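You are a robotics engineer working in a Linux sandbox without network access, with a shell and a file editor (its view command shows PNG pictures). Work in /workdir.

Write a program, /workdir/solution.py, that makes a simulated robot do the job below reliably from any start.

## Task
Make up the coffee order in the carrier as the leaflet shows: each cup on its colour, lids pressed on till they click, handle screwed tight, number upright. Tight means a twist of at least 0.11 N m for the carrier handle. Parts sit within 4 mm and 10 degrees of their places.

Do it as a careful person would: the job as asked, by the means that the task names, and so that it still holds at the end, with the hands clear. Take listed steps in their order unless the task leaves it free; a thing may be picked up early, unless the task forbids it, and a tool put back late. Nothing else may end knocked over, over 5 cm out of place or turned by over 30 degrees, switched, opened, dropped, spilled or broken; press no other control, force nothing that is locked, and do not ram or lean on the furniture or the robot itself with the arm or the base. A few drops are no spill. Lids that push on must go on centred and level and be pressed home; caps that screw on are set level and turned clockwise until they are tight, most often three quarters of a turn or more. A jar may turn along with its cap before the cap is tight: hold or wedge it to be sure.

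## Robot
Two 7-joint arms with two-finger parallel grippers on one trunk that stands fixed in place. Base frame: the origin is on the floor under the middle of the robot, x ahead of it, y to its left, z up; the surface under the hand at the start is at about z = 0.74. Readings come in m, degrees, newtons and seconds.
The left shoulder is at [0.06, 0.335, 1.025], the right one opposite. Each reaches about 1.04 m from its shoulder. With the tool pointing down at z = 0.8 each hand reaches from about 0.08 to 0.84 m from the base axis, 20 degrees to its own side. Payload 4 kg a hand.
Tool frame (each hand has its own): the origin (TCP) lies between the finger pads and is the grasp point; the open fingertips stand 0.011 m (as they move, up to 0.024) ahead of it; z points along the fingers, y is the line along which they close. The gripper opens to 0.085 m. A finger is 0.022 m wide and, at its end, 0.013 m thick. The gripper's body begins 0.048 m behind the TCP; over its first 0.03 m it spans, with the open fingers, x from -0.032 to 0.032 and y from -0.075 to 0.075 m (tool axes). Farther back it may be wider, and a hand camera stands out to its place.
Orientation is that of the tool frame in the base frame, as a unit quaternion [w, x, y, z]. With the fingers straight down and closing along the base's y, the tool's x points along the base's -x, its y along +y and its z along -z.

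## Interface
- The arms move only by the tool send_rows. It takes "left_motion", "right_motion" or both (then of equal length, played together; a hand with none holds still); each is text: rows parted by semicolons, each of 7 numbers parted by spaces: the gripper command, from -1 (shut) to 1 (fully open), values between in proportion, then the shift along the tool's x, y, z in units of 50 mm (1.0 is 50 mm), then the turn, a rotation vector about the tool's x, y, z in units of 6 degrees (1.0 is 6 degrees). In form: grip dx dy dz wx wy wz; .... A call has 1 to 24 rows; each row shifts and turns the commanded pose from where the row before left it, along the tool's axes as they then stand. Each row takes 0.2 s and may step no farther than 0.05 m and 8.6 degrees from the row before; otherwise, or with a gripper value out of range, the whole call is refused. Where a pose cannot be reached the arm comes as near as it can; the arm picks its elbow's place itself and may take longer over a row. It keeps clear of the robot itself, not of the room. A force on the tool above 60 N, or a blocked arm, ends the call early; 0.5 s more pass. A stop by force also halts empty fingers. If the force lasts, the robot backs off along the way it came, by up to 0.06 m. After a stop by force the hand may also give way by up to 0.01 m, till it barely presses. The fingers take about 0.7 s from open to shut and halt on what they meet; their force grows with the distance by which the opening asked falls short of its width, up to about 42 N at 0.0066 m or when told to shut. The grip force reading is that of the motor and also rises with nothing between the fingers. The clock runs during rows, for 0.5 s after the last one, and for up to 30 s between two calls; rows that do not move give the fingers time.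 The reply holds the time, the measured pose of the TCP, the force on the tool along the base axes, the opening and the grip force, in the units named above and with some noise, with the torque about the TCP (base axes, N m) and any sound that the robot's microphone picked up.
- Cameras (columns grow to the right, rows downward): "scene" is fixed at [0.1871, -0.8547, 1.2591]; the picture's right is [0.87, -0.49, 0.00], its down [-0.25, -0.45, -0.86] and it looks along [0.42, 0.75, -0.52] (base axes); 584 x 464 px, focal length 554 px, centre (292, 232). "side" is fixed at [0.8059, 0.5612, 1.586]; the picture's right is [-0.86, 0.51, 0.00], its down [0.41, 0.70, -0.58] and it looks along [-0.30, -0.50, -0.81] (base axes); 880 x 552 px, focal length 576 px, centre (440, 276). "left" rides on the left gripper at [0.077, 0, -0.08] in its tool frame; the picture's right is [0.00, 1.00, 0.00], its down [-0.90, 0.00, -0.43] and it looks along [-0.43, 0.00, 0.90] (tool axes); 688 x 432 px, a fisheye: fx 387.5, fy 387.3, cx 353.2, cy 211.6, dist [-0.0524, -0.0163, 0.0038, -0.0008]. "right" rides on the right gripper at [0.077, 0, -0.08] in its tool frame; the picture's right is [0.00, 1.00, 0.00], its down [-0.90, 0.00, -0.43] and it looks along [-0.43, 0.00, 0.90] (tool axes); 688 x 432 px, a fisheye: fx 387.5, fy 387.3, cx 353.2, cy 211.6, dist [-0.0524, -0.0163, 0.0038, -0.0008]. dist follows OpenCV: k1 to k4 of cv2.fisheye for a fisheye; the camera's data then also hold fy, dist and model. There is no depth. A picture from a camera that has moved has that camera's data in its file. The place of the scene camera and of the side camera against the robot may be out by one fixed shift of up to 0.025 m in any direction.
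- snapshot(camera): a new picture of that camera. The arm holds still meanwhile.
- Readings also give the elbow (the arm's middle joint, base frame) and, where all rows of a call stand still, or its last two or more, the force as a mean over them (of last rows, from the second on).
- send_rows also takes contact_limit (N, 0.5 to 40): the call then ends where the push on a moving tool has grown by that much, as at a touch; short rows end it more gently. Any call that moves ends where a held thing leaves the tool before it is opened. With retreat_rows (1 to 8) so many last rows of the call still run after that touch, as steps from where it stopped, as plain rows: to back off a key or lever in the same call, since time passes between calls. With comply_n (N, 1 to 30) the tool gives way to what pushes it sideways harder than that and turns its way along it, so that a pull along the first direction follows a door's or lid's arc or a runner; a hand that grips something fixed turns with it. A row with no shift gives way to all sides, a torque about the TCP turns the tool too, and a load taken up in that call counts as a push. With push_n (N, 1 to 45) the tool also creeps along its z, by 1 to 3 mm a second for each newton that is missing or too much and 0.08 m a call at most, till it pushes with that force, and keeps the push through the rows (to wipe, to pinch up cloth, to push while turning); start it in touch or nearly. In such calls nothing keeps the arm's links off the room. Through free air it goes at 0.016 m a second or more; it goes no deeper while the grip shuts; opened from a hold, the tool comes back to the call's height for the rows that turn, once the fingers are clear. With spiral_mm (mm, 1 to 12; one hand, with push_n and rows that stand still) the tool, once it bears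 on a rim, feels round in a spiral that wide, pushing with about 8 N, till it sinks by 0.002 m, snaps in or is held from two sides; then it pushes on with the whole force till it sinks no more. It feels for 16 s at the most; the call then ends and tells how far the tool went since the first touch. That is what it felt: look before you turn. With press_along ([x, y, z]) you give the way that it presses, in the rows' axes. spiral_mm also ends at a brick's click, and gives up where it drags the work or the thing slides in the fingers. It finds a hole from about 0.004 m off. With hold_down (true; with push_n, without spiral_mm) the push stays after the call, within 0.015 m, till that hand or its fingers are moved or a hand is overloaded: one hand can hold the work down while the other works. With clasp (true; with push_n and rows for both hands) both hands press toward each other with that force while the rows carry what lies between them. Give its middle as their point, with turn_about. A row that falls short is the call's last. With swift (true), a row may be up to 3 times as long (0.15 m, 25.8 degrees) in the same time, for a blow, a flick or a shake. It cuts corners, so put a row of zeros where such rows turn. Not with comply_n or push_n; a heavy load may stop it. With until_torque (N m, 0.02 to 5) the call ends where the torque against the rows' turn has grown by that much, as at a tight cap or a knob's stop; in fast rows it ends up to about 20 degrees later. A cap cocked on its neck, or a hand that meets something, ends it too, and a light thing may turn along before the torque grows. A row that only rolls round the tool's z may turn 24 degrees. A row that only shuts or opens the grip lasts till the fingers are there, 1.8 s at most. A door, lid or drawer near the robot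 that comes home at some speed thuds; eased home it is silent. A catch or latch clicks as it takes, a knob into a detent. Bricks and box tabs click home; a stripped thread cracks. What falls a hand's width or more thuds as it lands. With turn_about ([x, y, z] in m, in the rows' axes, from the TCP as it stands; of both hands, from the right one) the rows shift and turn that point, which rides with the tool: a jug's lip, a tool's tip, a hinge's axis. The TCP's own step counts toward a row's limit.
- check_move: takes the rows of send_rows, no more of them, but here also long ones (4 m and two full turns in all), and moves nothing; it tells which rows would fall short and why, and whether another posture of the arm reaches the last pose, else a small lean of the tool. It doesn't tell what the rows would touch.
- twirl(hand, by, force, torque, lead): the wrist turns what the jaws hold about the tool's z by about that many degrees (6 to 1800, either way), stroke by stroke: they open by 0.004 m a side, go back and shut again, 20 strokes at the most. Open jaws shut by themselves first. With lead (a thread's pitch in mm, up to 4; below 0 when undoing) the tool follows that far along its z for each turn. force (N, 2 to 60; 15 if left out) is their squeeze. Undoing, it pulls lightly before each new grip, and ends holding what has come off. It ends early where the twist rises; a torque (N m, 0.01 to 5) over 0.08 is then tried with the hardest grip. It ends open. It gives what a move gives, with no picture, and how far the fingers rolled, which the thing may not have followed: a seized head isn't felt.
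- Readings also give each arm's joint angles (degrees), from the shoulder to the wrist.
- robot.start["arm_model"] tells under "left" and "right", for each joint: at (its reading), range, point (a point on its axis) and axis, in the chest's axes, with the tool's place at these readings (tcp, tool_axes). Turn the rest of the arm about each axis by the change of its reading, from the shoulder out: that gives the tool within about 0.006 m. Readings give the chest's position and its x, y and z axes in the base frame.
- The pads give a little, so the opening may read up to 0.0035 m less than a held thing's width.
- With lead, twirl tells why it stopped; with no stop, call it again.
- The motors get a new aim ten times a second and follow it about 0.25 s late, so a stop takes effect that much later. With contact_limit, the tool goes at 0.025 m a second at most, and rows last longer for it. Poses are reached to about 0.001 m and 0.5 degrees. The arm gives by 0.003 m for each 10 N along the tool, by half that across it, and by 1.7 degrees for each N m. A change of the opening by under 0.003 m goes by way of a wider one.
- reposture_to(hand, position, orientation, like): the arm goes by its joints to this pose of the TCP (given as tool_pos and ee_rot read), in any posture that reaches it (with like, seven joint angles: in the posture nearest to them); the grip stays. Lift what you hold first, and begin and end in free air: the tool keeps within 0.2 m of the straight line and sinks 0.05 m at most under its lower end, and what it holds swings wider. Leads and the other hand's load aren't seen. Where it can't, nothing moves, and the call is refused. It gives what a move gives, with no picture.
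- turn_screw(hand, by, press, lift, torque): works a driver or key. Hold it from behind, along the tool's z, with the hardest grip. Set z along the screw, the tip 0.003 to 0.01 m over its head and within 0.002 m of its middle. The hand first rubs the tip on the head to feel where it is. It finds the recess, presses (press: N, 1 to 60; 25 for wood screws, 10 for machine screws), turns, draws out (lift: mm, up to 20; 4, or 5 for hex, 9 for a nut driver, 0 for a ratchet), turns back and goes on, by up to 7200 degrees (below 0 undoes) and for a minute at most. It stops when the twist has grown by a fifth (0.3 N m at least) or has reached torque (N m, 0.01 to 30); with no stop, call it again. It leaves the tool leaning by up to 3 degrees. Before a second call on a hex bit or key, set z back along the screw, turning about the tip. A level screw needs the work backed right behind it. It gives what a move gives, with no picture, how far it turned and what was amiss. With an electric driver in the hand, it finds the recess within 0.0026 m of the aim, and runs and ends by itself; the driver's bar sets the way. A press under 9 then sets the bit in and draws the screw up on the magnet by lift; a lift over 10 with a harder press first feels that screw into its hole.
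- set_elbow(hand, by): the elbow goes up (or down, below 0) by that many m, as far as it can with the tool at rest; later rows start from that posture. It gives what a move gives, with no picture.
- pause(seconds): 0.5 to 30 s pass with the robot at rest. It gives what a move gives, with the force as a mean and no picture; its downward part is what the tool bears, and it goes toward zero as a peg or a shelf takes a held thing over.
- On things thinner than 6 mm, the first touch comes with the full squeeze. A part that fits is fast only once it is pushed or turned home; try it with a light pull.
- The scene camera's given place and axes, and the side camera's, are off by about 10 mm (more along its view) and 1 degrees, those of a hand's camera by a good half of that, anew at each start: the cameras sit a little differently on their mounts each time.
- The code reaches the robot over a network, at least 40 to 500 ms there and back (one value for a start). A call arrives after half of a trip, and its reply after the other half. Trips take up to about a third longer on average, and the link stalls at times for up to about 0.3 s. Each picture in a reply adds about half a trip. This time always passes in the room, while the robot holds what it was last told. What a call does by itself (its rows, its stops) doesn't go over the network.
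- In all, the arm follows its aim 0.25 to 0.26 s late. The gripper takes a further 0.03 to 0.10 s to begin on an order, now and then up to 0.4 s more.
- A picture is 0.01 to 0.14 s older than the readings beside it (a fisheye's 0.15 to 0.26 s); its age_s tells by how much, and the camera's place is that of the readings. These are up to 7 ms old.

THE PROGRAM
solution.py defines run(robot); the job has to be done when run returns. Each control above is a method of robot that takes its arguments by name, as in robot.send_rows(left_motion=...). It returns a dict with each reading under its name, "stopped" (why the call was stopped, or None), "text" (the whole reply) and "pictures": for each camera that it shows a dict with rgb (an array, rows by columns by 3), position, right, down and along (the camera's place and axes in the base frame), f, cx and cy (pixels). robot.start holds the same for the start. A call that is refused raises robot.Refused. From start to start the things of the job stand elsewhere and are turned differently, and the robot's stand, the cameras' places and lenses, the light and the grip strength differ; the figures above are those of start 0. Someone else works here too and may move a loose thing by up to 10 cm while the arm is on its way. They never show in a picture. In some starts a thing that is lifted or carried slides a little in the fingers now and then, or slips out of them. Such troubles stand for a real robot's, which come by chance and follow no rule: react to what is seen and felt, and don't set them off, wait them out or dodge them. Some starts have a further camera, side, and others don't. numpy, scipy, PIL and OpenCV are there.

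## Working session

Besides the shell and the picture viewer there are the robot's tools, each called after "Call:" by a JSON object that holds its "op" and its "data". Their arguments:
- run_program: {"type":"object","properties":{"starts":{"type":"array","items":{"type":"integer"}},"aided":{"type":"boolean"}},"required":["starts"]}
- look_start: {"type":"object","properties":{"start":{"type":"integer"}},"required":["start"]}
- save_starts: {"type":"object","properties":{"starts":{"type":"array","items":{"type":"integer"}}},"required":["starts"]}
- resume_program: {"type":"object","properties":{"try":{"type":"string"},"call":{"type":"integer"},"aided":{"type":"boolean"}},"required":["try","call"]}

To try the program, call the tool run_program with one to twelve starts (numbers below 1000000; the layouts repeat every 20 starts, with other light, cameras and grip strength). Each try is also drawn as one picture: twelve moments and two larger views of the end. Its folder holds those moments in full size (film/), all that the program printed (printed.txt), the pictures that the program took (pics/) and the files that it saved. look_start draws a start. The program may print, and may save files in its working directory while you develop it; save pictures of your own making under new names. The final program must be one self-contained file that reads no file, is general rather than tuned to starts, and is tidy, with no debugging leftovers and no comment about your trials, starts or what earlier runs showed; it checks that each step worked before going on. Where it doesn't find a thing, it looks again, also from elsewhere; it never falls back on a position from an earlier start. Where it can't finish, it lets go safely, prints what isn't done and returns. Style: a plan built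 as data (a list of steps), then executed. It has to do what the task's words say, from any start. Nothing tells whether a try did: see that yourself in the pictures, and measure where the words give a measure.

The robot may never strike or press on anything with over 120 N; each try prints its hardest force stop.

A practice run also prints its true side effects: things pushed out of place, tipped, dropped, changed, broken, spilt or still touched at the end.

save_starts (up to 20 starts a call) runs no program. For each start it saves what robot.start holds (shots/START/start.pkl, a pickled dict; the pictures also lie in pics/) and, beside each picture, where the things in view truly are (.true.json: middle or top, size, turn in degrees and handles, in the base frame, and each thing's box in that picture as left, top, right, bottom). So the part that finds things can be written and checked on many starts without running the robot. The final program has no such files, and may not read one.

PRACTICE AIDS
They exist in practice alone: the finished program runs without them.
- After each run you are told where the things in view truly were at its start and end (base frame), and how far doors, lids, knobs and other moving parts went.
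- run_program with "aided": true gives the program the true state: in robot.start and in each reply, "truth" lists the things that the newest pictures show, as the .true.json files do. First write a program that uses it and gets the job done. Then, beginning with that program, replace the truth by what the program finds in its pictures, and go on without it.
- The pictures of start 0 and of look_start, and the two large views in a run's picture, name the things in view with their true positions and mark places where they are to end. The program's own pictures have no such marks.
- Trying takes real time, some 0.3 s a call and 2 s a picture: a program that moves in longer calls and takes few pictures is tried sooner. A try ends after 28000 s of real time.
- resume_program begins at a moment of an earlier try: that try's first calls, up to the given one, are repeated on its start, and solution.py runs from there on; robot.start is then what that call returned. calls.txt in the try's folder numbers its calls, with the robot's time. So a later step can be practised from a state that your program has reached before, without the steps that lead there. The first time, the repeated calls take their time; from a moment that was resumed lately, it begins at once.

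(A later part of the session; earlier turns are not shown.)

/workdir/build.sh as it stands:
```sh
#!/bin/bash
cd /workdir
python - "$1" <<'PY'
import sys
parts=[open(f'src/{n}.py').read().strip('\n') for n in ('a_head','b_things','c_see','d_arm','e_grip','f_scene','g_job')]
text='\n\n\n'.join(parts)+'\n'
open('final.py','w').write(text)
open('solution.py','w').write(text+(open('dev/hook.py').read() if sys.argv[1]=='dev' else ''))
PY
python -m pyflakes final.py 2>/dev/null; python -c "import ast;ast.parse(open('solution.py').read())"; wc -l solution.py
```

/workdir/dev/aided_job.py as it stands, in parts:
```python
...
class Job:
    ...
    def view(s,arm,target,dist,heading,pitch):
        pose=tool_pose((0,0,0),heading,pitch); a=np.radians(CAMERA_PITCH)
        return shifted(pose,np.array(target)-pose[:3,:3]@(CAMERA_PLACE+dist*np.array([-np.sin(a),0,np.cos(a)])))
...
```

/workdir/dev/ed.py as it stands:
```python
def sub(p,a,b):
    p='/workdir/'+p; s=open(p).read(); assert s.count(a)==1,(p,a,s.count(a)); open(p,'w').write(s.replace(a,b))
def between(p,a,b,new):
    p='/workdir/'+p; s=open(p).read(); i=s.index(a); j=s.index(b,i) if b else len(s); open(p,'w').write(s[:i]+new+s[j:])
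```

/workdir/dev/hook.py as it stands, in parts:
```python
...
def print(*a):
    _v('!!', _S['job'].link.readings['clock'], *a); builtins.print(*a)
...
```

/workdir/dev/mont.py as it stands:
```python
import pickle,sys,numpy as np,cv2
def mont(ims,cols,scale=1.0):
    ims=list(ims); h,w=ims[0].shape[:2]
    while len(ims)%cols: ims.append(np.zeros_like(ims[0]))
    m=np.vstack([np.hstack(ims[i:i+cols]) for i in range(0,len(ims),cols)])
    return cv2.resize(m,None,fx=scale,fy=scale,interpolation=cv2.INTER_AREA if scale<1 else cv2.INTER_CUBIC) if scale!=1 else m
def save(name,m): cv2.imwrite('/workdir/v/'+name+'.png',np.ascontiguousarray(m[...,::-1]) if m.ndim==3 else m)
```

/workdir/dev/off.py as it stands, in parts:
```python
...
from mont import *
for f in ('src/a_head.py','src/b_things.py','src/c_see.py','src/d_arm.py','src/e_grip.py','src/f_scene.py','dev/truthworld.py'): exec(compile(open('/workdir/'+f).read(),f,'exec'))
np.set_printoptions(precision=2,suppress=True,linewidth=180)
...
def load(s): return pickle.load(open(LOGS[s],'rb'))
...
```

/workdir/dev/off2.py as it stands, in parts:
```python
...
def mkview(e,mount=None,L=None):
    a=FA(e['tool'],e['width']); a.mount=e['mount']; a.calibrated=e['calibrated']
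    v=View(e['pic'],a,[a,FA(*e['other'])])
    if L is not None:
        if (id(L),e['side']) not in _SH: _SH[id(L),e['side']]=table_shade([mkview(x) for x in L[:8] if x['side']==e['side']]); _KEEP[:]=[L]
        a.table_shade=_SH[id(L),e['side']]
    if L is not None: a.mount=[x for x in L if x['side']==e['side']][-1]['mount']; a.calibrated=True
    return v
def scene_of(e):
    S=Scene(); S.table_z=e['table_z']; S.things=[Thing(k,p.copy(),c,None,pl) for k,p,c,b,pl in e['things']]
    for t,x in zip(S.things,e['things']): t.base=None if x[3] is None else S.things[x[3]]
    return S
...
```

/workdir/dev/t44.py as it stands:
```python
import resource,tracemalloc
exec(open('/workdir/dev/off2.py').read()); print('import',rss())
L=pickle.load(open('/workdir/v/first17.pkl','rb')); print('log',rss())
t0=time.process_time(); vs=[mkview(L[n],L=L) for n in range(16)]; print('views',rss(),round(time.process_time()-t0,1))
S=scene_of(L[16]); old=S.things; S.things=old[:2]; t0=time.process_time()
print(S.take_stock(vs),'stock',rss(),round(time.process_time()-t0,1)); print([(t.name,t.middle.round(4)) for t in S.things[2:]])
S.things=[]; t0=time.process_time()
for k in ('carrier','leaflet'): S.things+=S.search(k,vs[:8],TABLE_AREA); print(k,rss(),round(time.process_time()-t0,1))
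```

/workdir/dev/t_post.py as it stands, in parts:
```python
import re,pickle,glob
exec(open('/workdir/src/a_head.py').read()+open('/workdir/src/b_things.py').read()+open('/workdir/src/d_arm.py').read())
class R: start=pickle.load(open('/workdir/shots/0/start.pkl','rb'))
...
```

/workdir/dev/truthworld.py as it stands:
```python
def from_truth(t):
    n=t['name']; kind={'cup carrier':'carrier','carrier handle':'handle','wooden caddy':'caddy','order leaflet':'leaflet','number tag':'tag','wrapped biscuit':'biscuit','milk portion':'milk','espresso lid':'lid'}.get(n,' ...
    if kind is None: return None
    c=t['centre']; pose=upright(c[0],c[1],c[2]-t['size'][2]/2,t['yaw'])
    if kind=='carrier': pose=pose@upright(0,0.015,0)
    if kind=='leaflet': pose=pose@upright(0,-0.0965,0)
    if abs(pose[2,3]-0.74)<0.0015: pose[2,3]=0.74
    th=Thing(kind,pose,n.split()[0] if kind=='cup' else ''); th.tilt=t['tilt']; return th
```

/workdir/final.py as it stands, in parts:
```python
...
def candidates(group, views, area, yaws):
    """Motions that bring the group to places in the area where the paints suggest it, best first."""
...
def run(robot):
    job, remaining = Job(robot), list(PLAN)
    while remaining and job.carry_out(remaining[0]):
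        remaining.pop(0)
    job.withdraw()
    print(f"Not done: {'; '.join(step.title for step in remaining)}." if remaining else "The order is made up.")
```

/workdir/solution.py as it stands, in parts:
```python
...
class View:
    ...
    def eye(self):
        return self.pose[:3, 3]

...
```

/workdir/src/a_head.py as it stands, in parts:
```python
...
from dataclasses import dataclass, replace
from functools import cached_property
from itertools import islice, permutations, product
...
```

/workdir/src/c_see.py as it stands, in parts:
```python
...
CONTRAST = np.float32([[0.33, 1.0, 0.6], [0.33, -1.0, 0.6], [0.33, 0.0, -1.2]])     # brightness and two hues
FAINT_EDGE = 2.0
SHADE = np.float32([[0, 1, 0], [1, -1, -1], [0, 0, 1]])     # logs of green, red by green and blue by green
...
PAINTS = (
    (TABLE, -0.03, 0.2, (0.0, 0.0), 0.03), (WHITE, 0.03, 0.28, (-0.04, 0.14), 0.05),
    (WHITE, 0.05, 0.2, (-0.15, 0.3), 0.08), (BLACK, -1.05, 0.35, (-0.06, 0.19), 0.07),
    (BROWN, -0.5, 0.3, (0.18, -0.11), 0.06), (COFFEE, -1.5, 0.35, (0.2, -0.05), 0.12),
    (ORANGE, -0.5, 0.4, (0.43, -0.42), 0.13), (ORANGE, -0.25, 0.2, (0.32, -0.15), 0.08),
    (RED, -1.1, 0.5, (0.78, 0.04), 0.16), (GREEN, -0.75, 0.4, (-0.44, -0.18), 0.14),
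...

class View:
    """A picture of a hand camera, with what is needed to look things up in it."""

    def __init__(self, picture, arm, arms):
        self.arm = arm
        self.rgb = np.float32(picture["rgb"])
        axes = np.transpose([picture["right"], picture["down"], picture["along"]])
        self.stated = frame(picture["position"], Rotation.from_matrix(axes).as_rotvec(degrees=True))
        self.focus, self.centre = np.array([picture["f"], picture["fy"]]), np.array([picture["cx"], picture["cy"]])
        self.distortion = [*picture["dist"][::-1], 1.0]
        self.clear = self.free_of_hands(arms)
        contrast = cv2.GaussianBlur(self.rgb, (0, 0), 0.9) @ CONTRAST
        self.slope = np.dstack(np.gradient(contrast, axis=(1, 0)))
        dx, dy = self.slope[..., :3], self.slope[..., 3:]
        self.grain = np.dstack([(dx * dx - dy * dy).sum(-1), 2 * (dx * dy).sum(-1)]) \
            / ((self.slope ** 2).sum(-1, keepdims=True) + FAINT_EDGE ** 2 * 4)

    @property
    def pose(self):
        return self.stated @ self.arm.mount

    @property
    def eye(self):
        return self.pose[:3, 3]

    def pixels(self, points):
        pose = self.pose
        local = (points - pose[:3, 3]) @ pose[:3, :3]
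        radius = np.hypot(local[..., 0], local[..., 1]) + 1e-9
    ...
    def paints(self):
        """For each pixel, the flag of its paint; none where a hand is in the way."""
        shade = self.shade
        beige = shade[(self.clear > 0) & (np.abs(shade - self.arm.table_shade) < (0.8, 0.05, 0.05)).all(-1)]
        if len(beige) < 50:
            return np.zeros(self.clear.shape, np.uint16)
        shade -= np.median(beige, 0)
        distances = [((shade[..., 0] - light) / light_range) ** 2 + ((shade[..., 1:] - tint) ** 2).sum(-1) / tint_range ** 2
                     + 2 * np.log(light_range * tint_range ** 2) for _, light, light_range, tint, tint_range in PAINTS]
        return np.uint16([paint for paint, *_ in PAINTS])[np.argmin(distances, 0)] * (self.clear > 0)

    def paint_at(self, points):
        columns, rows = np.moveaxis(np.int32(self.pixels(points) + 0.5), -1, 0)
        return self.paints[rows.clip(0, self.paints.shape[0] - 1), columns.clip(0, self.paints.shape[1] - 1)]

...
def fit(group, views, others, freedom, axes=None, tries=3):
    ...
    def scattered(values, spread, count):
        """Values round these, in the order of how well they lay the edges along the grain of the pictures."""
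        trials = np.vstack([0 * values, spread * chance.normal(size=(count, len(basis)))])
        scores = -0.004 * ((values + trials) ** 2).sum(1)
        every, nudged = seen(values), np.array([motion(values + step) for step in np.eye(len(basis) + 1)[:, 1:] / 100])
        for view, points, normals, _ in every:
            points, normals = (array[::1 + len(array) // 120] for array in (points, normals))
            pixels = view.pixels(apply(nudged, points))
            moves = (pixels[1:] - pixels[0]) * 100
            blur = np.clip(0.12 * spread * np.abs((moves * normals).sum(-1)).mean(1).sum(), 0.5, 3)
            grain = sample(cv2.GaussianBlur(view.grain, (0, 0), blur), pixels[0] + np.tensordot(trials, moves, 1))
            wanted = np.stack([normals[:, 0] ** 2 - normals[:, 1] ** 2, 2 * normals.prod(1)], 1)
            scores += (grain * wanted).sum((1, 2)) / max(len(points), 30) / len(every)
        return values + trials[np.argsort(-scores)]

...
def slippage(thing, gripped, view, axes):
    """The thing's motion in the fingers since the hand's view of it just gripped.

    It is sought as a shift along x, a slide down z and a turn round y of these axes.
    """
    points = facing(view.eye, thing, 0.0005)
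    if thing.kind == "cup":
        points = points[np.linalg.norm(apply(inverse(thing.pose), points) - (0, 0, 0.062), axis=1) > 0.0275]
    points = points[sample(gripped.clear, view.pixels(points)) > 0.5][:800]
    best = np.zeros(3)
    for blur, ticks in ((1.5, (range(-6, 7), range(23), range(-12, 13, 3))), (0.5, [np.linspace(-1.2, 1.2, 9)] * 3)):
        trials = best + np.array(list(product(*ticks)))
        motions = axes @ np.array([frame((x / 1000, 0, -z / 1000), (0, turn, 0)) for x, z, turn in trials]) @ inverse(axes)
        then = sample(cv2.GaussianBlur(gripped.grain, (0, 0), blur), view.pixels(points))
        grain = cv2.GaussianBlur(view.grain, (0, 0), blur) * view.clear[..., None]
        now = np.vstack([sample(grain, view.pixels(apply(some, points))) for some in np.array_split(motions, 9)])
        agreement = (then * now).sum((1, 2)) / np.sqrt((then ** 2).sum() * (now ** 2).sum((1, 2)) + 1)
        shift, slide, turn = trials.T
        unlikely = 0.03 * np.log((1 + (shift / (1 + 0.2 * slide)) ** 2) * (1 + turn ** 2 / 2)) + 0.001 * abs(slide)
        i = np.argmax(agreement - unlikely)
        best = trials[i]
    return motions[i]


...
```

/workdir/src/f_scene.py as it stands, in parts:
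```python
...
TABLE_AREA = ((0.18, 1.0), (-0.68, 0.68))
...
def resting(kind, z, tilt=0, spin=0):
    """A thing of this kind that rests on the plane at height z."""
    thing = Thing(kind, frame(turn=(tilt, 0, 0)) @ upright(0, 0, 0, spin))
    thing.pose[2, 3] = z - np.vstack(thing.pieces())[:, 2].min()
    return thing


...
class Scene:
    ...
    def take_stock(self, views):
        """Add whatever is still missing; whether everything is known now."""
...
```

```bash
cd /workdir && rm -rf src_bak9 && cp -r src src_bak9 && python - <<'EOF'
import sys; sys.path.insert(0,'dev')
from ed import *
sub('src/a_head.py','from functools import cached_property','from functools import cached_property, lru_cache')
sub('src/c_see.py','self.rgb = np.float32(picture["rgb"])','self.rgb = np.asarray(picture["rgb"])')
between('src/c_see.py','        contrast = cv2.GaussianBlur(self.rgb','''    @property
    def pose(''','''
''')
sub('src/c_see.py','''class View:
''','''@lru_cache(maxsize=4)
def gradients(view):
    """The slopes of a view's brightness and hues, and its grain: the doubled direction of its edges."""
    slope = np.dstack(np.gradient(view.blurred(0.9) @ CONTRAST, axis=(1, 0)))
    dx, dy = slope[..., :3], slope[..., 3:]
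    grain = np.dstack([(dx * dx - dy * dy).sum(-1), 2 * (dx * dy).sum(-1)])
    return slope, grain / ((slope ** 2).sum(-1, keepdims=True) + FAINT_EDGE ** 2 * 4)


class View:
''')
sub('src/c_see.py','''    @property
    def shade(self):
        return np.log(cv2.GaussianBlur(self.rgb, (0, 0), 1.0) + 4) @ SHADE
''','''    def blurred(self, by):
        return cv2.GaussianBlur(np.float32(self.rgb), (0, 0), by)

    @property
    def slope(self):
        return gradients(self)[0]

    def grain(self, blur):
        return cv2.GaussianBlur(gradients(self)[1], (0, 0), blur)

    @property
    def shade(self):
        return np.log(self.blurred(1.0) + 4) @ SHADE
''')
sub('src/c_see.py','cv2.GaussianBlur(view.grain, (0, 0), blur), pixels','view.grain(blur), pixels')
sub('src/c_see.py','cv2.GaussianBlur(gripped.grain, (0, 0), blur)','gripped.grain(blur)')
sub('src/c_see.py','cv2.GaussianBlur(view.grain, (0, 0), blur) * view.clear','view.grain(blur) * view.clear')
between('src/c_see.py','        distances = [((shade[..., 0]','''    def paint_at(''','''        paints, least = np.zeros(self.clear.shape, np.uint16), np.inf
        for paint, light, light_range, tint, tint_range in PAINTS:
            distance = (((shade - (light, *tint)) / (light_range, tint_range, tint_range)) ** 2).sum(-1) \\
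                + 2 * np.log(light_range * tint_range ** 2)
            paints[distance < least] = paint
            least = np.minimum(least, distance)
        return paints * (self.clear > 0)

''')
EOF
./build.sh dev; sed -n 24,95p src/c_see.py
python -c "
import pickle; L=pickle.load(open('/workdir/runs/034_start139/log.pkl','rb')); pickle.dump(L[:17]+[[e for e in L if e['side']=='left'][-1]],open('/workdir/v/first17.pkl','wb')); print(L[0]['pic']['rgb'].dtype)"; python dev/t44.py
```

```text
1850 solution.py
    return values[:len(flat)].reshape(pixels.shape[:-1] + image.shape[2:])


@lru_cache(maxsize=4)
def gradients(view):
    """The slopes of a view's brightness and hues, and its grain: the doubled direction of its edges."""
    slope = np.dstack(np.gradient(view.blurred(0.9) @ CONTRAST, axis=(1, 0)))
    dx, dy = slope[..., :3], slope[..., 3:]
    grain = np.dstack([(dx * dx - dy * dy).sum(-1), 2 * (dx * dy).sum(-1)])
    return slope, grain / ((slope ** 2).sum(-1, keepdims=True) + FAINT_EDGE ** 2 * 4)


class View:
    """A picture of a hand camera, with what is needed to look things up in it."""

    def __init__(self, picture, arm, arms):
        self.arm = arm
        self.rgb = np.asarray(picture["rgb"])
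        axes = np.transpose([picture["right"], picture["down"], picture["along"]])
        self.stated = frame(picture["position"], Rotation.from_matrix(axes).as_rotvec(degrees=True))
        self.focus, self.centre = np.array([picture["f"], picture["fy"]]), np.array([picture["cx"], picture["cy"]])
        self.distortion = [*picture["dist"][::-1], 1.0]
        self.clear = self.free_of_hands(arms)

    @property
    def pose(self):
        return self.stated @ self.arm.mount

    @property
    def eye(self):
        return self.pose[:3, 3]

    def pixels(self, points):
        pose = self.pose
        local = (points - pose[:3, 3]) @ pose[:3, :3]
        radius = np.hypot(local[..., 0], local[..., 1]) + 1e-9
        angle = np.minimum(np.arctan2(radius, local[..., 2]), 1.4)
        return self.centre + self.focus * local[..., :2] * (angle * np.polyval(self.distortion, angle ** 2) / radius)[..., None]

    def blurred(self, by):
        return cv2.GaussianBlur(np.float32(self.rgb), (0, 0), by)

    @property
    def slope(self):
        return gradients(self)[0]

    def grain(self, blur):
        return cv2.GaussianBlur(gradients(self)[1], (0, 0), blur)

    @property
    def shade(self):
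        return np.log(self.blurred(1.0) + 4) @ SHADE

    @cached_property
    def paints(self):
        """For each pixel, the flag of its paint; none where a hand is in the way."""
        shade = self.shade
        beige = shade[(self.clear > 0) & (np.abs(shade - self.arm.table_shade) < (0.8, 0.05, 0.05)).all(-1)]
        if len(beige) < 50:
            return np.zeros(self.clear.shape, np.uint16)
        shade -= np.median(beige, 0)
        paints, least = np.zeros(self.clear.shape, np.uint16), np.inf
        for paint, light, light_range, tint, tint_range in PAINTS:
            distance = (((shade - (light, *tint)) / (light_range, tint_range, tint_range)) ** 2).sum(-1) \
                + 2 * np.log(light_range * tint_range ** 2)
            paints[distance < least] = paint
            least = np.minimum(least, distance)
        return paints * (self.clear > 0)

    def paint_at(self, points):
        columns, rows = np.moveaxis(np.int32(self.pixels(points) + 0.5), -1, 0)
        return self.paints[rows.clip(0, self.paints.shape[0] - 1), columns.clip(0, self.paints.shape[1] - 1)]
uint8
import (79, 78)
log (94, 94)
views (118, 118) 0.9
True stock (211, 258) 257.6
[('caddy', array([ 0.58 , -0.169,  0.757])), ('tag', array([ 0.58 , -0.127,  0.784])), ('biscuit', array([ 0.58 , -0.199,  0.784])), ('biscuit', array([ 0.58 , -0.264,  0.784])), ('lid', array([ 0.451, -0.165,  0.748])), ('lid', array([ 0.465, -0.269,  0.748])), ('lid', array([ 0.732, -0.23 ,  0.748])), ('lid', array([ 0.382, -0.37 ,  0.748])), ('milk', array([0.629, 0.087, 0.753])), ('milk', array([0.587, 0.369, 0.753])), ('handle', array([ 0.595, -0.006,  0.798])), ('green cup', array([0.628, 0.472, 0.771])), ('blue cup', array([0.45 , 0.435, 0.771])), ('yellow cup', array([0.516, 0.295, 0.771])), ('red cup',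 array([0.351, 0.328, 0.771]))]
carrier (211, 258) 8.5
leaflet (211, 258) 15.1
```

```bash
cd /workdir && cat > dev/t45.py <<'EOF'
import cProfile,pstats
exec(open('/workdir/dev/off2.py').read())
L=pickle.load(open('/workdir/v/first17.pkl','rb')); vs=[mkview(L[n],L=L) for n in range(16)]
S=scene_of(L[16]); S.things=S.things[:2]; t0=time.time()
cProfile.run('S.take_stock(vs)','/tmp/prof'); print(time.time()-t0,time.process_time(),len(SUP),SUP); pstats.Stats('/tmp/prof').sort_stats('cumtime').print_stats(22)
EOF
python dev/t45.py | cut -c1-600 | grep -v '^$'
```

```text
264.22101616859436 266.165794391 60 [0.86, 0.09, 0.29, 0.19, 0.89, 0.84, 0.82, 0.79, 0.04, 0.28, 0.01, 0.67, 0.62, 0.0, 0.21, 0.15, 0.38, 0.41, 0.09, 0.24, 0.0, 0.09, 0.16, 0.16, 0.1, 0.19, 0.5, 0.52, 0.14, 0.09, 0.2, 0.67, 0.09, 0.17, 0.13, 0.37, 0.0, 0.27, 0.11, 0.18, 0.31, 0.07, 0.01, 0.27, 0.26, 0.13, 0.1, 0.18, 0.14, 0.21, 0.14, 0.0, 0.12, 0.69, 0.64, 0.63, 0.72, 0.0, 0.0, 0.04]
Tue Dec 22 00:54:29 2026    /tmp/prof
         11077901 function calls (11077107 primitive calls) in 264.207 seconds
   Ordered by: cumulative time
   List reduced from 288 to 22 due to restriction <22>
   ncalls  tottime  percall  cumtime  percall filename:lineno(function)
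        1    0.000    0.000  264.213  264.213 {built-in method builtins.exec}
        1    0.000    0.000  264.213  264.213 <string>:1(<module>)
        1    0.000    0.000  264.213  264.213 final.py:1180(take_stock)
        9    0.009    0.001  264.127   29.347 final.py:1143(sightings)
        4    0.003    0.001  234.613   58.653 final.py:1169(search)
      178    2.019    0.011  212.639    1.195 final.py:652(candidates)
      560    1.795    0.003  209.976    0.375 final.py:646(showing)
     9024   25.371    0.003  202.814    0.022 final.py:379(paint_at)
    44105  143.027    0.003  168.849    0.004 final.py:342(pixels)
       60    0.002    0.000   50.515    0.842 <string>:38(fit)
       60    0.019    0.000   50.512    0.842 final.py:512(fit)
 1085/293    0.004    0.000   35.983    0.123 {built-in method builtins.max}
      114    0.025    0.000   35.944    0.315 final.py:540(refined)
      288    0.631    0.002   31.031    0.108 final.py:525(scattered)
      514    0.013    0.000   30.269    0.059 final.py:522(seen)
     2570    0.024    0.000   30.255    0.012 final.py:523(<genexpr>)
     2056    0.785    0.000   29.626    0.014 final.py:454(edges_of)
    47423    3.866    0.000   19.908    0.000 final.py:404(entry)
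     8616    0.459    0.000   17.552    0.002 final.py:426(hidden)
   283217   12.201    0.000   12.201    0.000 {method 'reduce' of 'numpy.ufunc' objects}
     1006    0.019    0.000   11.108    0.011 final.py:356(grain)
```

```bash
cd /workdir && ls && diff -r src src_bak9 | head -5; tail -c 200 solution.py; echo; nproc; uptime; python - <<'EOF'
import numpy as np,time
P=np.random.rand(20000,24,3); R=np.eye(3); t=np.ones(3); d=[0.001,0.002,-0.01,-0.05,1.0]; c=np.array([1.,2]); f=c
def a(points):
    local=(points-t)@R; radius=np.hypot(local[...,0],local[...,1])+1e-9
    angle=np.minimum(np.arctan2(radius,local[...,2]),1.4)
    return c+f*local[...,:2]*(angle*np.polyval(d,angle**2)/radius)[...,None]
def b(points):
    x,y,z=R.T@np.reshape(points,(-1,3)).T-(t@R)[:,None]
    radius=np.sqrt(x*x+y*y)+1e-9
    angle=np.minimum(np.arctan2(radius,z),1.4); s=angle*np.polyval(d,angle**2)/radius
    return np.stack([c[0]+f[0]*x*s,c[1]+f[1]*y*s],-1).reshape(np.shape(points)[:-1]+(2,))
for g in (a,b):
    t0=time.time()
    for i in range(10): r=g(P)
    print(time.time()-t0)
print(np.abs(a(P)-b(P)).max())
EOF
```

```text
build.sh
dev
final.py
pics
runs
shots
solution.py
src
src_bak3
src_bak4
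src_bak5
src_bak6
src_bak7
src_bak8
src_bak9
start0
v
diff -r src/a_head.py src_bak9/a_head.py
9c9
< from functools import cached_property, lru_cache
---
> from functools import cached_property
, lambda self, *a: _S.update(job=self))
_run = run
def run(robot):
    try: _run(robot)
    except Exception: _v(traceback.format_exc()); raise
    finally: pickle.dump(_SHOTS, open('log.pkl', 'wb'))

2
 01:01:23 up  8:28,  0 users,  load average: 0.13, 0.32, 0.80
1.125572681427002
0.4024379253387451
1.3322676295501878e-15
```

```bash
cd /workdir && python - <<'EOF'
import sys; sys.path.insert(0,'dev')
from ed import *
between('src/c_see.py','''        pose = self.pose
        local = (points''','''    def blurred(''','''        pose = self.pose
        x, y, z = pose[:3, :3].T @ np.reshape(points, (-1, 3)).T - (pose[:3, 3] @ pose[:3, :3])[:, None]
        radius = np.sqrt(x * x + y * y) + 1e-9
        angle = np.minimum(np.arctan2(radius, z), 1.4)
        scale = angle * np.polyval(self.distortion, angle ** 2) / radius
        (fx, fy), (cx, cy) = self.focus, self.centre
        return np.stack([cx + fx * scale * x, cy + fy * scale * y], -1).reshape(np.shape(points)[:-1] + (2,))

''')
EOF
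./build.sh dev; timeout 500 python dev/t44.py
```

```text
1852 solution.py
import (79, 78)
log (94, 94)
views (118, 118) 0.8
True stock (212, 263) 345.8
[('caddy', array([ 0.58 , -0.169,  0.757])), ('tag', array([ 0.58 , -0.127,  0.784])), ('biscuit', array([ 0.58 , -0.199,  0.784])), ('biscuit', array([ 0.58 , -0.264,  0.784])), ('lid', array([ 0.451, -0.165,  0.748])), ('lid', array([ 0.465, -0.269,  0.748])), ('lid', array([ 0.732, -0.23 ,  0.748])), ('lid', array([ 0.382, -0.37 ,  0.748])), ('milk', array([0.629, 0.087, 0.753])), ('milk', array([0.587, 0.369, 0.753])), ('handle', array([ 0.595, -0.006,  0.798])), ('green cup', array([0.628, 0.472, 0.771])), ('blue cup', array([0.45 , 0.435, 0.771])), ('yellow cup', array([0.516, 0.295, 0.771])), ('red cup', array([0.351, 0.328, 0.771]))]
carrier (212, 263) 8.4
leaflet (212, 263) 14.4
```

```bash
cd /workdir && cat > dev/t46.py <<'EOF'
import resource
exec(open('/workdir/dev/off2.py').read())
L=pickle.load(open('/workdir/v/first17.pkl','rb')); vs=[mkview(L[n],L=L) for n in range(16)]
S=scene_of(L[16]); S.things=[t for t in S.things if t.kind!='handle']
[v.paints for v in vs]
def tm(tag,f):
    a=resource.getrusage(0); t0=time.time(); r=f(); b=resource.getrusage(0); print(tag,'wall',round(time.time()-t0,1),'user',round(b.ru_utime-a.ru_utime,1),'sys',round(b.ru_stime-a.ru_stime,1),'faults',b.ru_minflt-a.ru_minflt,r)
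tm('upright',lambda: len(list(islice(candidates([resting('handle',0.74)],vs,TABLE_AREA,[0.0]),20))))
tm('lying',lambda: len(list(islice(candidates([resting('handle',0.74,85)],vs,TABLE_AREA,np.arange(0,360,60.)),20))))
EOF
python dev/t46.py; MALLOC_MMAP_THRESHOLD_=1000000000 MALLOC_TRIM_THRESHOLD_=2000000000 python dev/t46.py; cat /sys/kernel/mm/transparent_hugepage/enabled
```

```text
upright wall 2.9 user 4.6 sys 0.8 faults 168322 20
lying wall 12.9 user 20.6 sys 3.6 faults 622521 20
upright wall 1.8 user 3.5 sys 0.0 faults 4433 20
lying wall 8.0 user 15.6 sys 0.0 faults 122 20
always [madvise] never
```

```bash
cd /workdir && python - <<'EOF'
import sys; sys.path.insert(0,'dev')
from ed import *
between('src/c_see.py','''        pose = self.pose
        x, y, z = pose''','''    def blurred(''','''        pose = self.pose
        local = (points - pose[:3, 3]) @ pose[:3, :3]
        radius = np.hypot(local[..., 0], local[..., 1]) + 1e-9
        angle = np.minimum(np.arctan2(radius, local[..., 2]), 1.4)
        return self.centre + self.focus * local[..., :2] * (angle * np.polyval(self.distortion, angle ** 2) / radius)[..., None]

''')
EOF
./build.sh dev; diff src/c_see.py src_bak9/c_see.py | grep -c '^[<>]'
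```

```text
1850 solution.py
44
```

Call:
{"op": "run_program", "data": {"starts": [135,136,137,140,141,143,144,146], "aided": true}}

```text
start 135: the program ran to its end; ended at 906 s after 457 calls; force stops 0; side effects: none; picture: runs/035_start135/film.png
truly, at the start (base frame, m): cup carrier middle [0.577, -0.083, 0.754], turned -90.0 degrees; red espresso cup middle [0.661, 0.128, 0.771], turned 78.0 degrees; green espresso cup middle [0.803, 0.102, 0.771], turned -101.0 degrees; blue espresso cup middle [0.501, 0.384, 0.771], turned 138.0 degrees; yellow espresso cup middle [0.79, -0.004, 0.771], turned 173.0 degrees; milk portion middle [0.751, -0.127, 0.753], turned -71.0 degrees; wrapped biscuit middle [0.744, -0.366, 0.784], turned -95.0 degrees; milk portion middle [0.69, 0.287, 0.753], turned -68.0 degrees; wrapped biscuit middle [0.738, -0.431, 0.784], turned -95.0 degrees; number tag middle [0.751, -0.294, 0.784], turned -95.0 degrees; espresso lid middle [0.51, -0.32, 0.748], turned -179.0 degrees; espresso lid middle [0.519, -0.414, 0.748], turned 67.0 degrees; espresso lid middle [0.646, -0.255, 0.748], turned -89.0 degrees; espresso lid middle [0.635, -0.484, 0.748], turned -50.0 degrees; carrier handle middle [0.591, -0.321, 0.797], turned 132.0 degrees; wooden caddy middle [0.747, -0.336, 0.755], turned -95.0 degrees
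truly, at the end (base frame, m): cup carrier middle [0.581, -0.078, 0.754], turned -90.0 degrees; red espresso cup middle [0.64, -0.003, 0.776], turned 70.0 degrees; green espresso cup middle [0.64, -0.152, 0.776], turned -119.0 degrees; blue espresso cup middle [0.552, -0.003, 0.776], turned 139.0 degrees; yellow espresso cup middle [0.552, -0.152, 0.776], turned 172.0 degrees; milk portion middle [0.654, -0.078, 0.758], turned 39.0 degrees; wrapped biscuit middle [0.496, -0.004, 0.775], turned -90.0 degrees; milk portion middle [0.539, -0.079, 0.758], turned -106.0 degrees; wrapped biscuit middle [0.497, -0.151, 0.775], turned -90.0 degrees; number tag middle [0.494, -0.078, 0.775], turned -90.0 degrees; espresso lid middle [0.64, -0.003, 0.81], turned -99.0 degrees; espresso lid middle [0.64, -0.152, 0.81], turned 138.0 degrees; espresso lid middle [0.552, -0.003, 0.81], turned -69.0 degrees; espresso lid middle [0.552, -0.152, 0.81], turned -10.0 degrees; carrier handle middle [0.596, -0.078, 0.809], turned 161.0 degrees; hazelnut syrup bottle middle [0.6, 0.8, 0.812], turned -90.0 degrees
The order is made up.

start 136: the program ran to its end; ended at 901 s after 478 calls; force stops 0; side effects: none; picture: runs/035_start136/film.png
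truly, at the start (base frame, m): cup carrier middle [0.459, -0.026, 0.754], turned -93.0 degrees; red espresso cup middle [0.667, 0.025, 0.771], turned 124.0 degrees; green espresso cup middle [0.475, 0.191, 0.771], turned -41.0 degrees; blue espresso cup middle [0.619, 0.149, 0.771], turned -2.0 degrees; yellow espresso cup middle [0.545, 0.308, 0.771], turned -27.0 degrees; milk portion middle [0.608, 0.412, 0.753], turned -21.0 degrees; wrapped biscuit middle [0.642, -0.28, 0.784], turned -82.0 degrees; milk portion middle [0.655, 0.22, 0.753], turned 112.0 degrees; wrapped biscuit middle [0.651, -0.345, 0.784], turned -82.0 degrees; number tag middle [0.632, -0.209, 0.784], turned -82.0 degrees; espresso lid middle [0.5, -0.273, 0.748], turned -86.0 degrees; espresso lid middle [0.413, -0.435, 0.748], turned 48.0 degrees; espresso lid middle [0.53, -0.435, 0.748], turned -109.0 degrees; espresso lid middle [0.749, -0.352, 0.748], turned -172.0 degrees; carrier handle middle [0.438, -0.232, 0.797], turned 166.0 degrees; wooden caddy middle [0.638, -0.251, 0.755], turned -82.0 degrees
truly, at the end (base frame, m): cup carrier middle [0.462, -0.028, 0.754], turned -93.0 degrees; red espresso cup middle [0.524, 0.042, 0.776], turned 92.0 degrees; green espresso cup middle [0.516, -0.105, 0.776], turned -23.0 degrees; blue espresso cup middle [0.437, 0.047, 0.776], turned -49.0 degrees; yellow espresso cup middle [0.429, -0.1, 0.776], turned -30.0 degrees; milk portion middle [0.534, -0.032, 0.758], turned -64.0 degrees; wrapped biscuit middle [0.373, -0.097, 0.775], turned -93.0 degrees; milk portion middle [0.419, -0.025, 0.758], turned 58.0 degrees; wrapped biscuit middle [0.38, 0.051, 0.775], turned -93.0 degrees; number tag middle [0.376, -0.023, 0.775], turned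 -93.0 degrees; espresso lid middle [0.437, 0.047, 0.81], turned -89.0 degrees; espresso lid middle [0.429, -0.1, 0.81], turned 96.0 degrees; espresso lid middle [0.516, -0.105, 0.81], turned -112.0 degrees; espresso lid middle [0.524, 0.042, 0.81], turned -136.0 degrees; carrier handle middle [0.477, -0.029, 0.809], turned -176.0 degrees; hazelnut syrup bottle middle [0.5, 0.85, 0.812], turned -90.0 degrees
The order is made up.

start 137: the program ran to its end; ended at 890 s after 443 calls; force stops 0; side effects: none; picture: runs/035_start137/film.png
truly, at the start (base frame, m): cup carrier middle [0.535, -0.135, 0.754], turned -86.0 degrees; red espresso cup middle [0.574, 0.155, 0.771], turned 7.0 degrees; green espresso cup middle [0.706, -0.133, 0.771], turned 125.0 degrees; blue espresso cup middle [0.753, 0.26, 0.771], turned -57.0 degrees; yellow espresso cup middle [0.688, 0.165, 0.771], turned 74.0 degrees; milk portion middle [0.643, 0.024, 0.753], turned -1.0 degrees; wrapped biscuit middle [0.68, -0.4, 0.784], turned -90.0 degrees; milk portion middle [0.598, 0.251, 0.753], turned -40.0 degrees; wrapped biscuit middle [0.68, -0.465, 0.784], turned -90.0 degrees; number tag middle [0.68, -0.328, 0.784], turned -90.0 degrees; espresso lid middle [0.559, -0.378, 0.748], turned 72.0 degrees; espresso lid middle [0.462, -0.484, 0.748], turned 77.0 degrees; espresso lid middle [0.825, -0.447, 0.748], turned 90.0 degrees; espresso lid middle [0.582, -0.49, 0.748], turned 140.0 degrees; carrier handle middle [0.758, -0.298, 0.797], turned -169.0 degrees; wooden caddy middle [0.68, -0.37, 0.755], turned -90.0 degrees
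truly, at the end (base frame, m): cup carrier middle [0.535, -0.139, 0.754], turned -86.0 degrees; red espresso cup middle [0.588, -0.061, 0.776], turned 21.0 degrees; green espresso cup middle [0.599, -0.208, 0.776], turned 90.0 degrees; blue espresso cup middle [0.5, -0.068, 0.776], turned -124.0 degrees; yellow espresso cup middle [0.511, -0.216, 0.776], turned 67.0 degrees; milk portion middle [0.607, -0.135, 0.758], turned 22.0 degrees; wrapped biscuit middle [0.445, -0.072, 0.775], turned -86.0 degrees; milk portion middle [0.491, -0.143, 0.758], turned -86.0 degrees; wrapped biscuit middle [0.456, -0.219, 0.775], turned -86.0 degrees; number tag middle [0.45, -0.145, 0.775], turned -86.0 degrees; espresso lid middle [0.5, -0.068, 0.81], turned 66.0 degrees; espresso lid middle [0.588, -0.061, 0.81], turned 170.0 degrees; espresso lid middle [0.599, -0.208, 0.81], turned -165.0 degrees; espresso lid middle [0.511, -0.216, 0.81], turned -156.0 degrees; carrier handle middle [0.55, -0.138, 0.809], turned -134.0 degrees; hazelnut syrup bottle middle [0.55, 0.75, 0.812], turned -90.0 degrees
The order is made up.

start 140: the program ran to its end; ended at 969 s after 459 calls; force stops 0; side effects: none; picture: runs/035_start140/film.png
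truly, at the start (base frame, m): cup carrier middle [0.506, -0.026, 0.754], turned 103.0 degrees; red espresso cup middle [0.428, 0.201, 0.771], turned -167.0 degrees; green espresso cup middle [0.576, 0.294, 0.771], turned -146.0 degrees; blue espresso cup middle [0.458, 0.308, 0.771], turned -167.0 degrees; yellow espresso cup middle [0.723, 0.374, 0.771], turned -81.0 degrees; milk portion middle [0.508, 0.207, 0.753], turned -25.0 degrees; wrapped biscuit middle [0.685, -0.218, 0.784], turned -90.0 degrees; milk portion middle [0.854, 0.284, 0.753], turned -169.0 degrees; wrapped biscuit middle [0.685, -0.283, 0.784], turned -90.0 degrees; number tag middle [0.685, -0.146, 0.784], turned -90.0 degrees; espresso lid middle [0.445, -0.465, 0.748], turned 127.0 degrees; espresso lid middle [0.741, -0.444, 0.748], turned 50.0 degrees; espresso lid middle [0.439, -0.279, 0.748], turned 72.0 degrees; espresso lid middle [0.616, -0.409, 0.748], turned -145.0 degrees; carrier handle middle [0.513, -0.255, 0.797], turned 66.0 degrees; wooden caddy middle [0.685, -0.188, 0.755], turned -90.0 degrees
truly, at the end (base frame, m): cup carrier middle [0.509, -0.024, 0.754], turned 103.0 degrees; red espresso cup middle [0.469, -0.11, 0.776], turned 137.0 degrees; green espresso cup middle [0.435, 0.035, 0.776], turned 97.0 degrees; blue espresso cup middle [0.555, -0.088, 0.776], turned -174.0 degrees; yellow espresso cup middle [0.52, 0.054, 0.776], turned -77.0 degrees; milk portion middle [0.551, -0.014, 0.758], turned -61.0 degrees; wrapped biscuit middle [0.609, -0.076, 0.775], turned 104.0 degrees; milk portion middle [0.439, -0.04, 0.758], turned 155.0 degrees; wrapped biscuit middle [0.575, 0.068, 0.775], turned 104.0 degrees; number tag middle [0.593, -0.004, 0.775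], turned 104.0 degrees; espresso lid middle [0.469, -0.11, 0.81], turned -139.0 degrees; espresso lid middle [0.555, -0.088, 0.81], turned 84.0 degrees; espresso lid middle [0.52, 0.054, 0.81], turned 145.0 degrees; espresso lid middle [0.435, 0.035, 0.81], turned -61.0 degrees; carrier handle middle [0.495, -0.027, 0.809], turned 90.0 degrees
The order is made up.

start 141: the program ran to its end; ended at 1094 s after 497 calls; force stops 0; side effects: none; picture: runs/035_start141/film.png
truly, at the start (base frame, m): cup carrier middle [0.599, -0.07, 0.754], turned -90.0 degrees; red espresso cup middle [0.774, -0.061, 0.771], turned 60.0 degrees; green espresso cup middle [0.53, 0.102, 0.771], turned 179.0 degrees; blue espresso cup middle [0.607, 0.251, 0.771], turned 130.0 degrees; yellow espresso cup middle [0.824, 0.334, 0.771], turned -82.0 degrees; milk portion middle [0.727, 0.106, 0.753], turned -20.0 degrees; wrapped biscuit middle [0.758, -0.347, 0.784], turned -90.0 degrees; milk portion middle [0.798, 0.06, 0.753], turned 103.0 degrees; wrapped biscuit middle [0.758, -0.412, 0.784], turned -90.0 degrees; number tag middle [0.758, -0.275, 0.784], turned -90.0 degrees; espresso lid middle [0.467, -0.246, 0.748], turned 108.0 degrees; espresso lid middle [0.669, -0.434, 0.748], turned -17.0 degrees; espresso lid middle [0.593, -0.323, 0.748], turned -84.0 degrees; espresso lid middle [0.484, -0.358, 0.748], turned 28.0 degrees; carrier handle middle [0.648, -0.237, 0.797], turned -111.0 degrees; wooden caddy middle [0.758, -0.317, 0.755], turned -90.0 degrees
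truly, at the end (base frame, m): cup carrier middle [0.605, -0.065, 0.754], turned -90.0 degrees; red espresso cup middle [0.663, 0.008, 0.776], turned 70.0 degrees; green espresso cup middle [0.665, -0.139, 0.776], turned 149.0 degrees; blue espresso cup middle [0.576, 0.009, 0.776], turned 140.0 degrees; yellow espresso cup middle [0.576, -0.14, 0.776], turned -61.0 degrees; milk portion middle [0.562, -0.066, 0.758], turned -20.0 degrees; wrapped biscuit middle [0.519, -0.14, 0.775], turned -90.0 degrees; milk portion middle [0.678, -0.066, 0.758], turned 174.0 degrees; wrapped biscuit middle [0.519, 0.008, 0.775], turned -90.0 degrees; number tag middle [0.518, -0.065, 0.775], turned -89.0 degrees; espresso lid middle [0.665, -0.139, 0.81], turned 158.0 degrees; espresso lid middle [0.663, 0.008, 0.81], turned 23.0 degrees; espresso lid middle [0.576, -0.14, 0.81], turned -23.0 degrees; espresso lid middle [0.576, 0.009, 0.81], turned 108.0 degrees; carrier handle middle [0.62, -0.065, 0.809], turned -91.0 degrees; hazelnut syrup bottle middle [0.6, 0.8, 0.812], turned -90.0 degrees
put in the milk portions: a milk had to be set aside first
The order is made up.

start 143: the program ran to its end; ended at 871 s after 445 calls; force stops 0; side effects: none; picture: runs/035_start143/film.png
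truly, at the start (base frame, m): cup carrier middle [0.549, -0.12, 0.754], turned -90.0 degrees; red espresso cup middle [0.518, 0.312, 0.771], turned -68.0 degrees; green espresso cup middle [0.613, 0.318, 0.771], turned -15.0 degrees; blue espresso cup middle [0.662, 0.13, 0.771], turned 87.0 degrees; yellow espresso cup middle [0.751, -0.192, 0.771], turned -109.0 degrees; milk portion middle [0.784, 0.241, 0.753], turned 3.0 degrees; wrapped biscuit middle [0.672, -0.414, 0.784], turned -91.0 degrees; milk portion middle [0.514, 0.055, 0.753], turned 106.0 degrees; wrapped biscuit middle [0.671, -0.479, 0.784], turned -91.0 degrees; number tag middle [0.673, -0.342, 0.784], turned -91.0 degrees; espresso lid middle [0.423, -0.3, 0.748], turned -56.0 degrees; espresso lid middle [0.513, -0.454, 0.748], turned 94.0 degrees; espresso lid middle [0.828, -0.416, 0.748], turned 40.0 degrees; espresso lid middle [0.549, -0.575, 0.748], turned -169.0 degrees; carrier handle middle [0.525, -0.367, 0.797], turned -41.0 degrees; wooden caddy middle [0.673, -0.384, 0.755], turned -91.0 degrees
truly, at the end (base frame, m): cup carrier middle [0.552, -0.117, 0.754], turned -90.0 degrees; red espresso cup middle [0.61, -0.043, 0.776], turned -58.0 degrees; green espresso cup middle [0.61, -0.19, 0.776], turned -36.0 degrees; blue espresso cup middle [0.522, -0.042, 0.776], turned 66.0 degrees; yellow espresso cup middle [0.522, -0.192, 0.776], turned -137.0 degrees; milk portion middle [0.509, -0.118, 0.758], turned -47.0 degrees; wrapped biscuit middle [0.466, -0.043, 0.775], turned -90.0 degrees; milk portion middle [0.624, -0.117, 0.758], turned 68.0 degrees; wrapped biscuit middle [0.467, -0.191, 0.775], turned -90.0 degrees; number tag middle [0.466, -0.117, 0.775],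 turned -90.0 degrees; espresso lid middle [0.61, -0.19, 0.81], turned -46.0 degrees; espresso lid middle [0.522, -0.042, 0.81], turned -176.0 degrees; espresso lid middle [0.522, -0.192, 0.81], turned 61.0 degrees; espresso lid middle [0.61, -0.043, 0.81], turned -79.0 degrees; carrier handle middle [0.567, -0.117, 0.809], turned -3.0 degrees; hazelnut syrup bottle middle [0.55, 0.75, 0.812], turned -90.0 degrees
put in the milk portions: the milk has been moved
The order is made up.

start 144: the program ran to its end; ended at 857 s after 451 calls; force stops 0; side effects: none; picture: runs/035_start144/film.png
truly, at the start (base frame, m): cup carrier middle [0.372, 0.12, 0.754], turned -90.0 degrees; red espresso cup middle [0.308, 0.353, 0.771], turned 36.0 degrees; green espresso cup middle [0.594, 0.363, 0.771], turned 141.0 degrees; blue espresso cup middle [0.413, 0.333, 0.771], turned -15.0 degrees; yellow espresso cup middle [0.332, 0.537, 0.771], turned -171.0 degrees; milk portion middle [0.717, 0.335, 0.753], turned 132.0 degrees; wrapped biscuit middle [0.606, -0.091, 0.784], turned -90.0 degrees; milk portion middle [0.581, 0.278, 0.753], turned 142.0 degrees; wrapped biscuit middle [0.607, -0.156, 0.784], turned -90.0 degrees; number tag middle [0.606, -0.019, 0.784], turned -90.0 degrees; espresso lid middle [0.354, -0.059, 0.748], turned 168.0 degrees; espresso lid middle [0.247, -0.209, 0.748], turned 50.0 degrees; espresso lid middle [0.504, -0.33, 0.748], turned -29.0 degrees; espresso lid middle [0.456, -0.189, 0.748], turned -4.0 degrees; carrier handle middle [0.59, 0.188, 0.797], turned -156.0 degrees; wooden caddy middle [0.606, -0.061, 0.755], turned -90.0 degrees
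truly, at the end (base frame, m): cup carrier middle [0.372, 0.118, 0.754], turned -90.0 degrees; red espresso cup middle [0.43, 0.192, 0.776], turned 46.0 degrees; green espresso cup middle [0.43, 0.045, 0.776], turned 101.0 degrees; blue espresso cup middle [0.343, 0.193, 0.776], turned -50.0 degrees; yellow espresso cup middle [0.342, 0.045, 0.776], turned 109.0 degrees; milk portion middle [0.445, 0.119, 0.758], turned 33.0 degrees; wrapped biscuit middle [0.287, 0.193, 0.775], turned -90.0 degrees; milk portion middle [0.329, 0.119, 0.758], turned 101.0 degrees; wrapped biscuit middle [0.287, 0.044, 0.775], turned -90.0 degrees; number tag middle [0.286, 0.119, 0.775], turned -90.0 degrees; espresso lid middle [0.343, 0.193, 0.81], turned -143.0 degrees; espresso lid middle [0.43, 0.045, 0.81], turned 110.0 degrees; espresso lid middle [0.342, 0.045, 0.81], turned 61.0 degrees; espresso lid middle [0.43, 0.192, 0.81], turned 76.0 degrees; carrier handle middle [0.387, 0.118, 0.809], turned -176.0 degrees
The order is made up.

start 146: the program ran to its end; ended at 907 s after 480 calls; force stops 0; side effects: none; picture: runs/035_start146/film.png
truly, at the start (base frame, m): cup carrier middle [0.563, 0.125, 0.754], turned -85.0 degrees; red espresso cup middle [0.372, 0.314, 0.771], turned 9.0 degrees; green espresso cup middle [0.572, 0.343, 0.771], turned 171.0 degrees; blue espresso cup middle [0.465, 0.413, 0.771], turned 155.0 degrees; yellow espresso cup middle [0.468, 0.314, 0.771], turned -38.0 degrees; milk portion middle [0.367, 0.132, 0.753], turned -84.0 degrees; wrapped biscuit middle [0.625, -0.184, 0.784], turned -88.0 degrees; milk portion middle [0.665, 0.42, 0.753], turned 36.0 degrees; wrapped biscuit middle [0.627, -0.249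, 0.784], turned -88.0 degrees; number tag middle [0.622, -0.112, 0.784], turned -88.0 degrees; espresso lid middle [0.39, -0.056, 0.748], turned 155.0 degrees; espresso lid middle [0.377, -0.245, 0.748], turned -87.0 degrees; espresso lid middle [0.765, -0.255, 0.748], turned -161.0 degrees; espresso lid middle [0.489, -0.251, 0.748], turned 133.0 degrees; carrier handle middle [0.699, -0.107, 0.797], turned 106.0 degrees; wooden caddy middle [0.624, -0.154, 0.755], turned -88.0 degrees
truly, at the end (base frame, m): cup carrier middle [0.564, 0.127, 0.754], turned -85.0 degrees; red espresso cup middle [0.616, 0.206, 0.776], turned 14.0 degrees; green espresso cup middle [0.63, 0.059, 0.776], turned -175.0 degrees; blue espresso cup middle [0.528, 0.199, 0.776], turned 120.0 degrees; yellow espresso cup middle [0.542, 0.051, 0.776], turned -33.0 degrees; milk portion middle [0.521, 0.124, 0.758], turned -148.0 degrees; wrapped biscuit middle [0.486, 0.046, 0.775], turned -85.0 degrees; milk portion middle [0.636, 0.133, 0.758], turned 12.0 degrees; wrapped biscuit middle [0.473, 0.194, 0.775], turned -85.0 degrees; number tag middle [0.479, 0.12, 0.775], turned -85.0 degrees; espresso lid middle [0.616, 0.206, 0.81], turned -130.0 degrees; espresso lid middle [0.528, 0.199, 0.81], turned -42.0 degrees; espresso lid middle [0.63, 0.059, 0.81], turned 174.0 degrees; espresso lid middle [0.542, 0.051, 0.81], turned -162.0 degrees; carrier handle middle [0.579, 0.128, 0.809], turned 139.0 degrees
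The order is made up.
```

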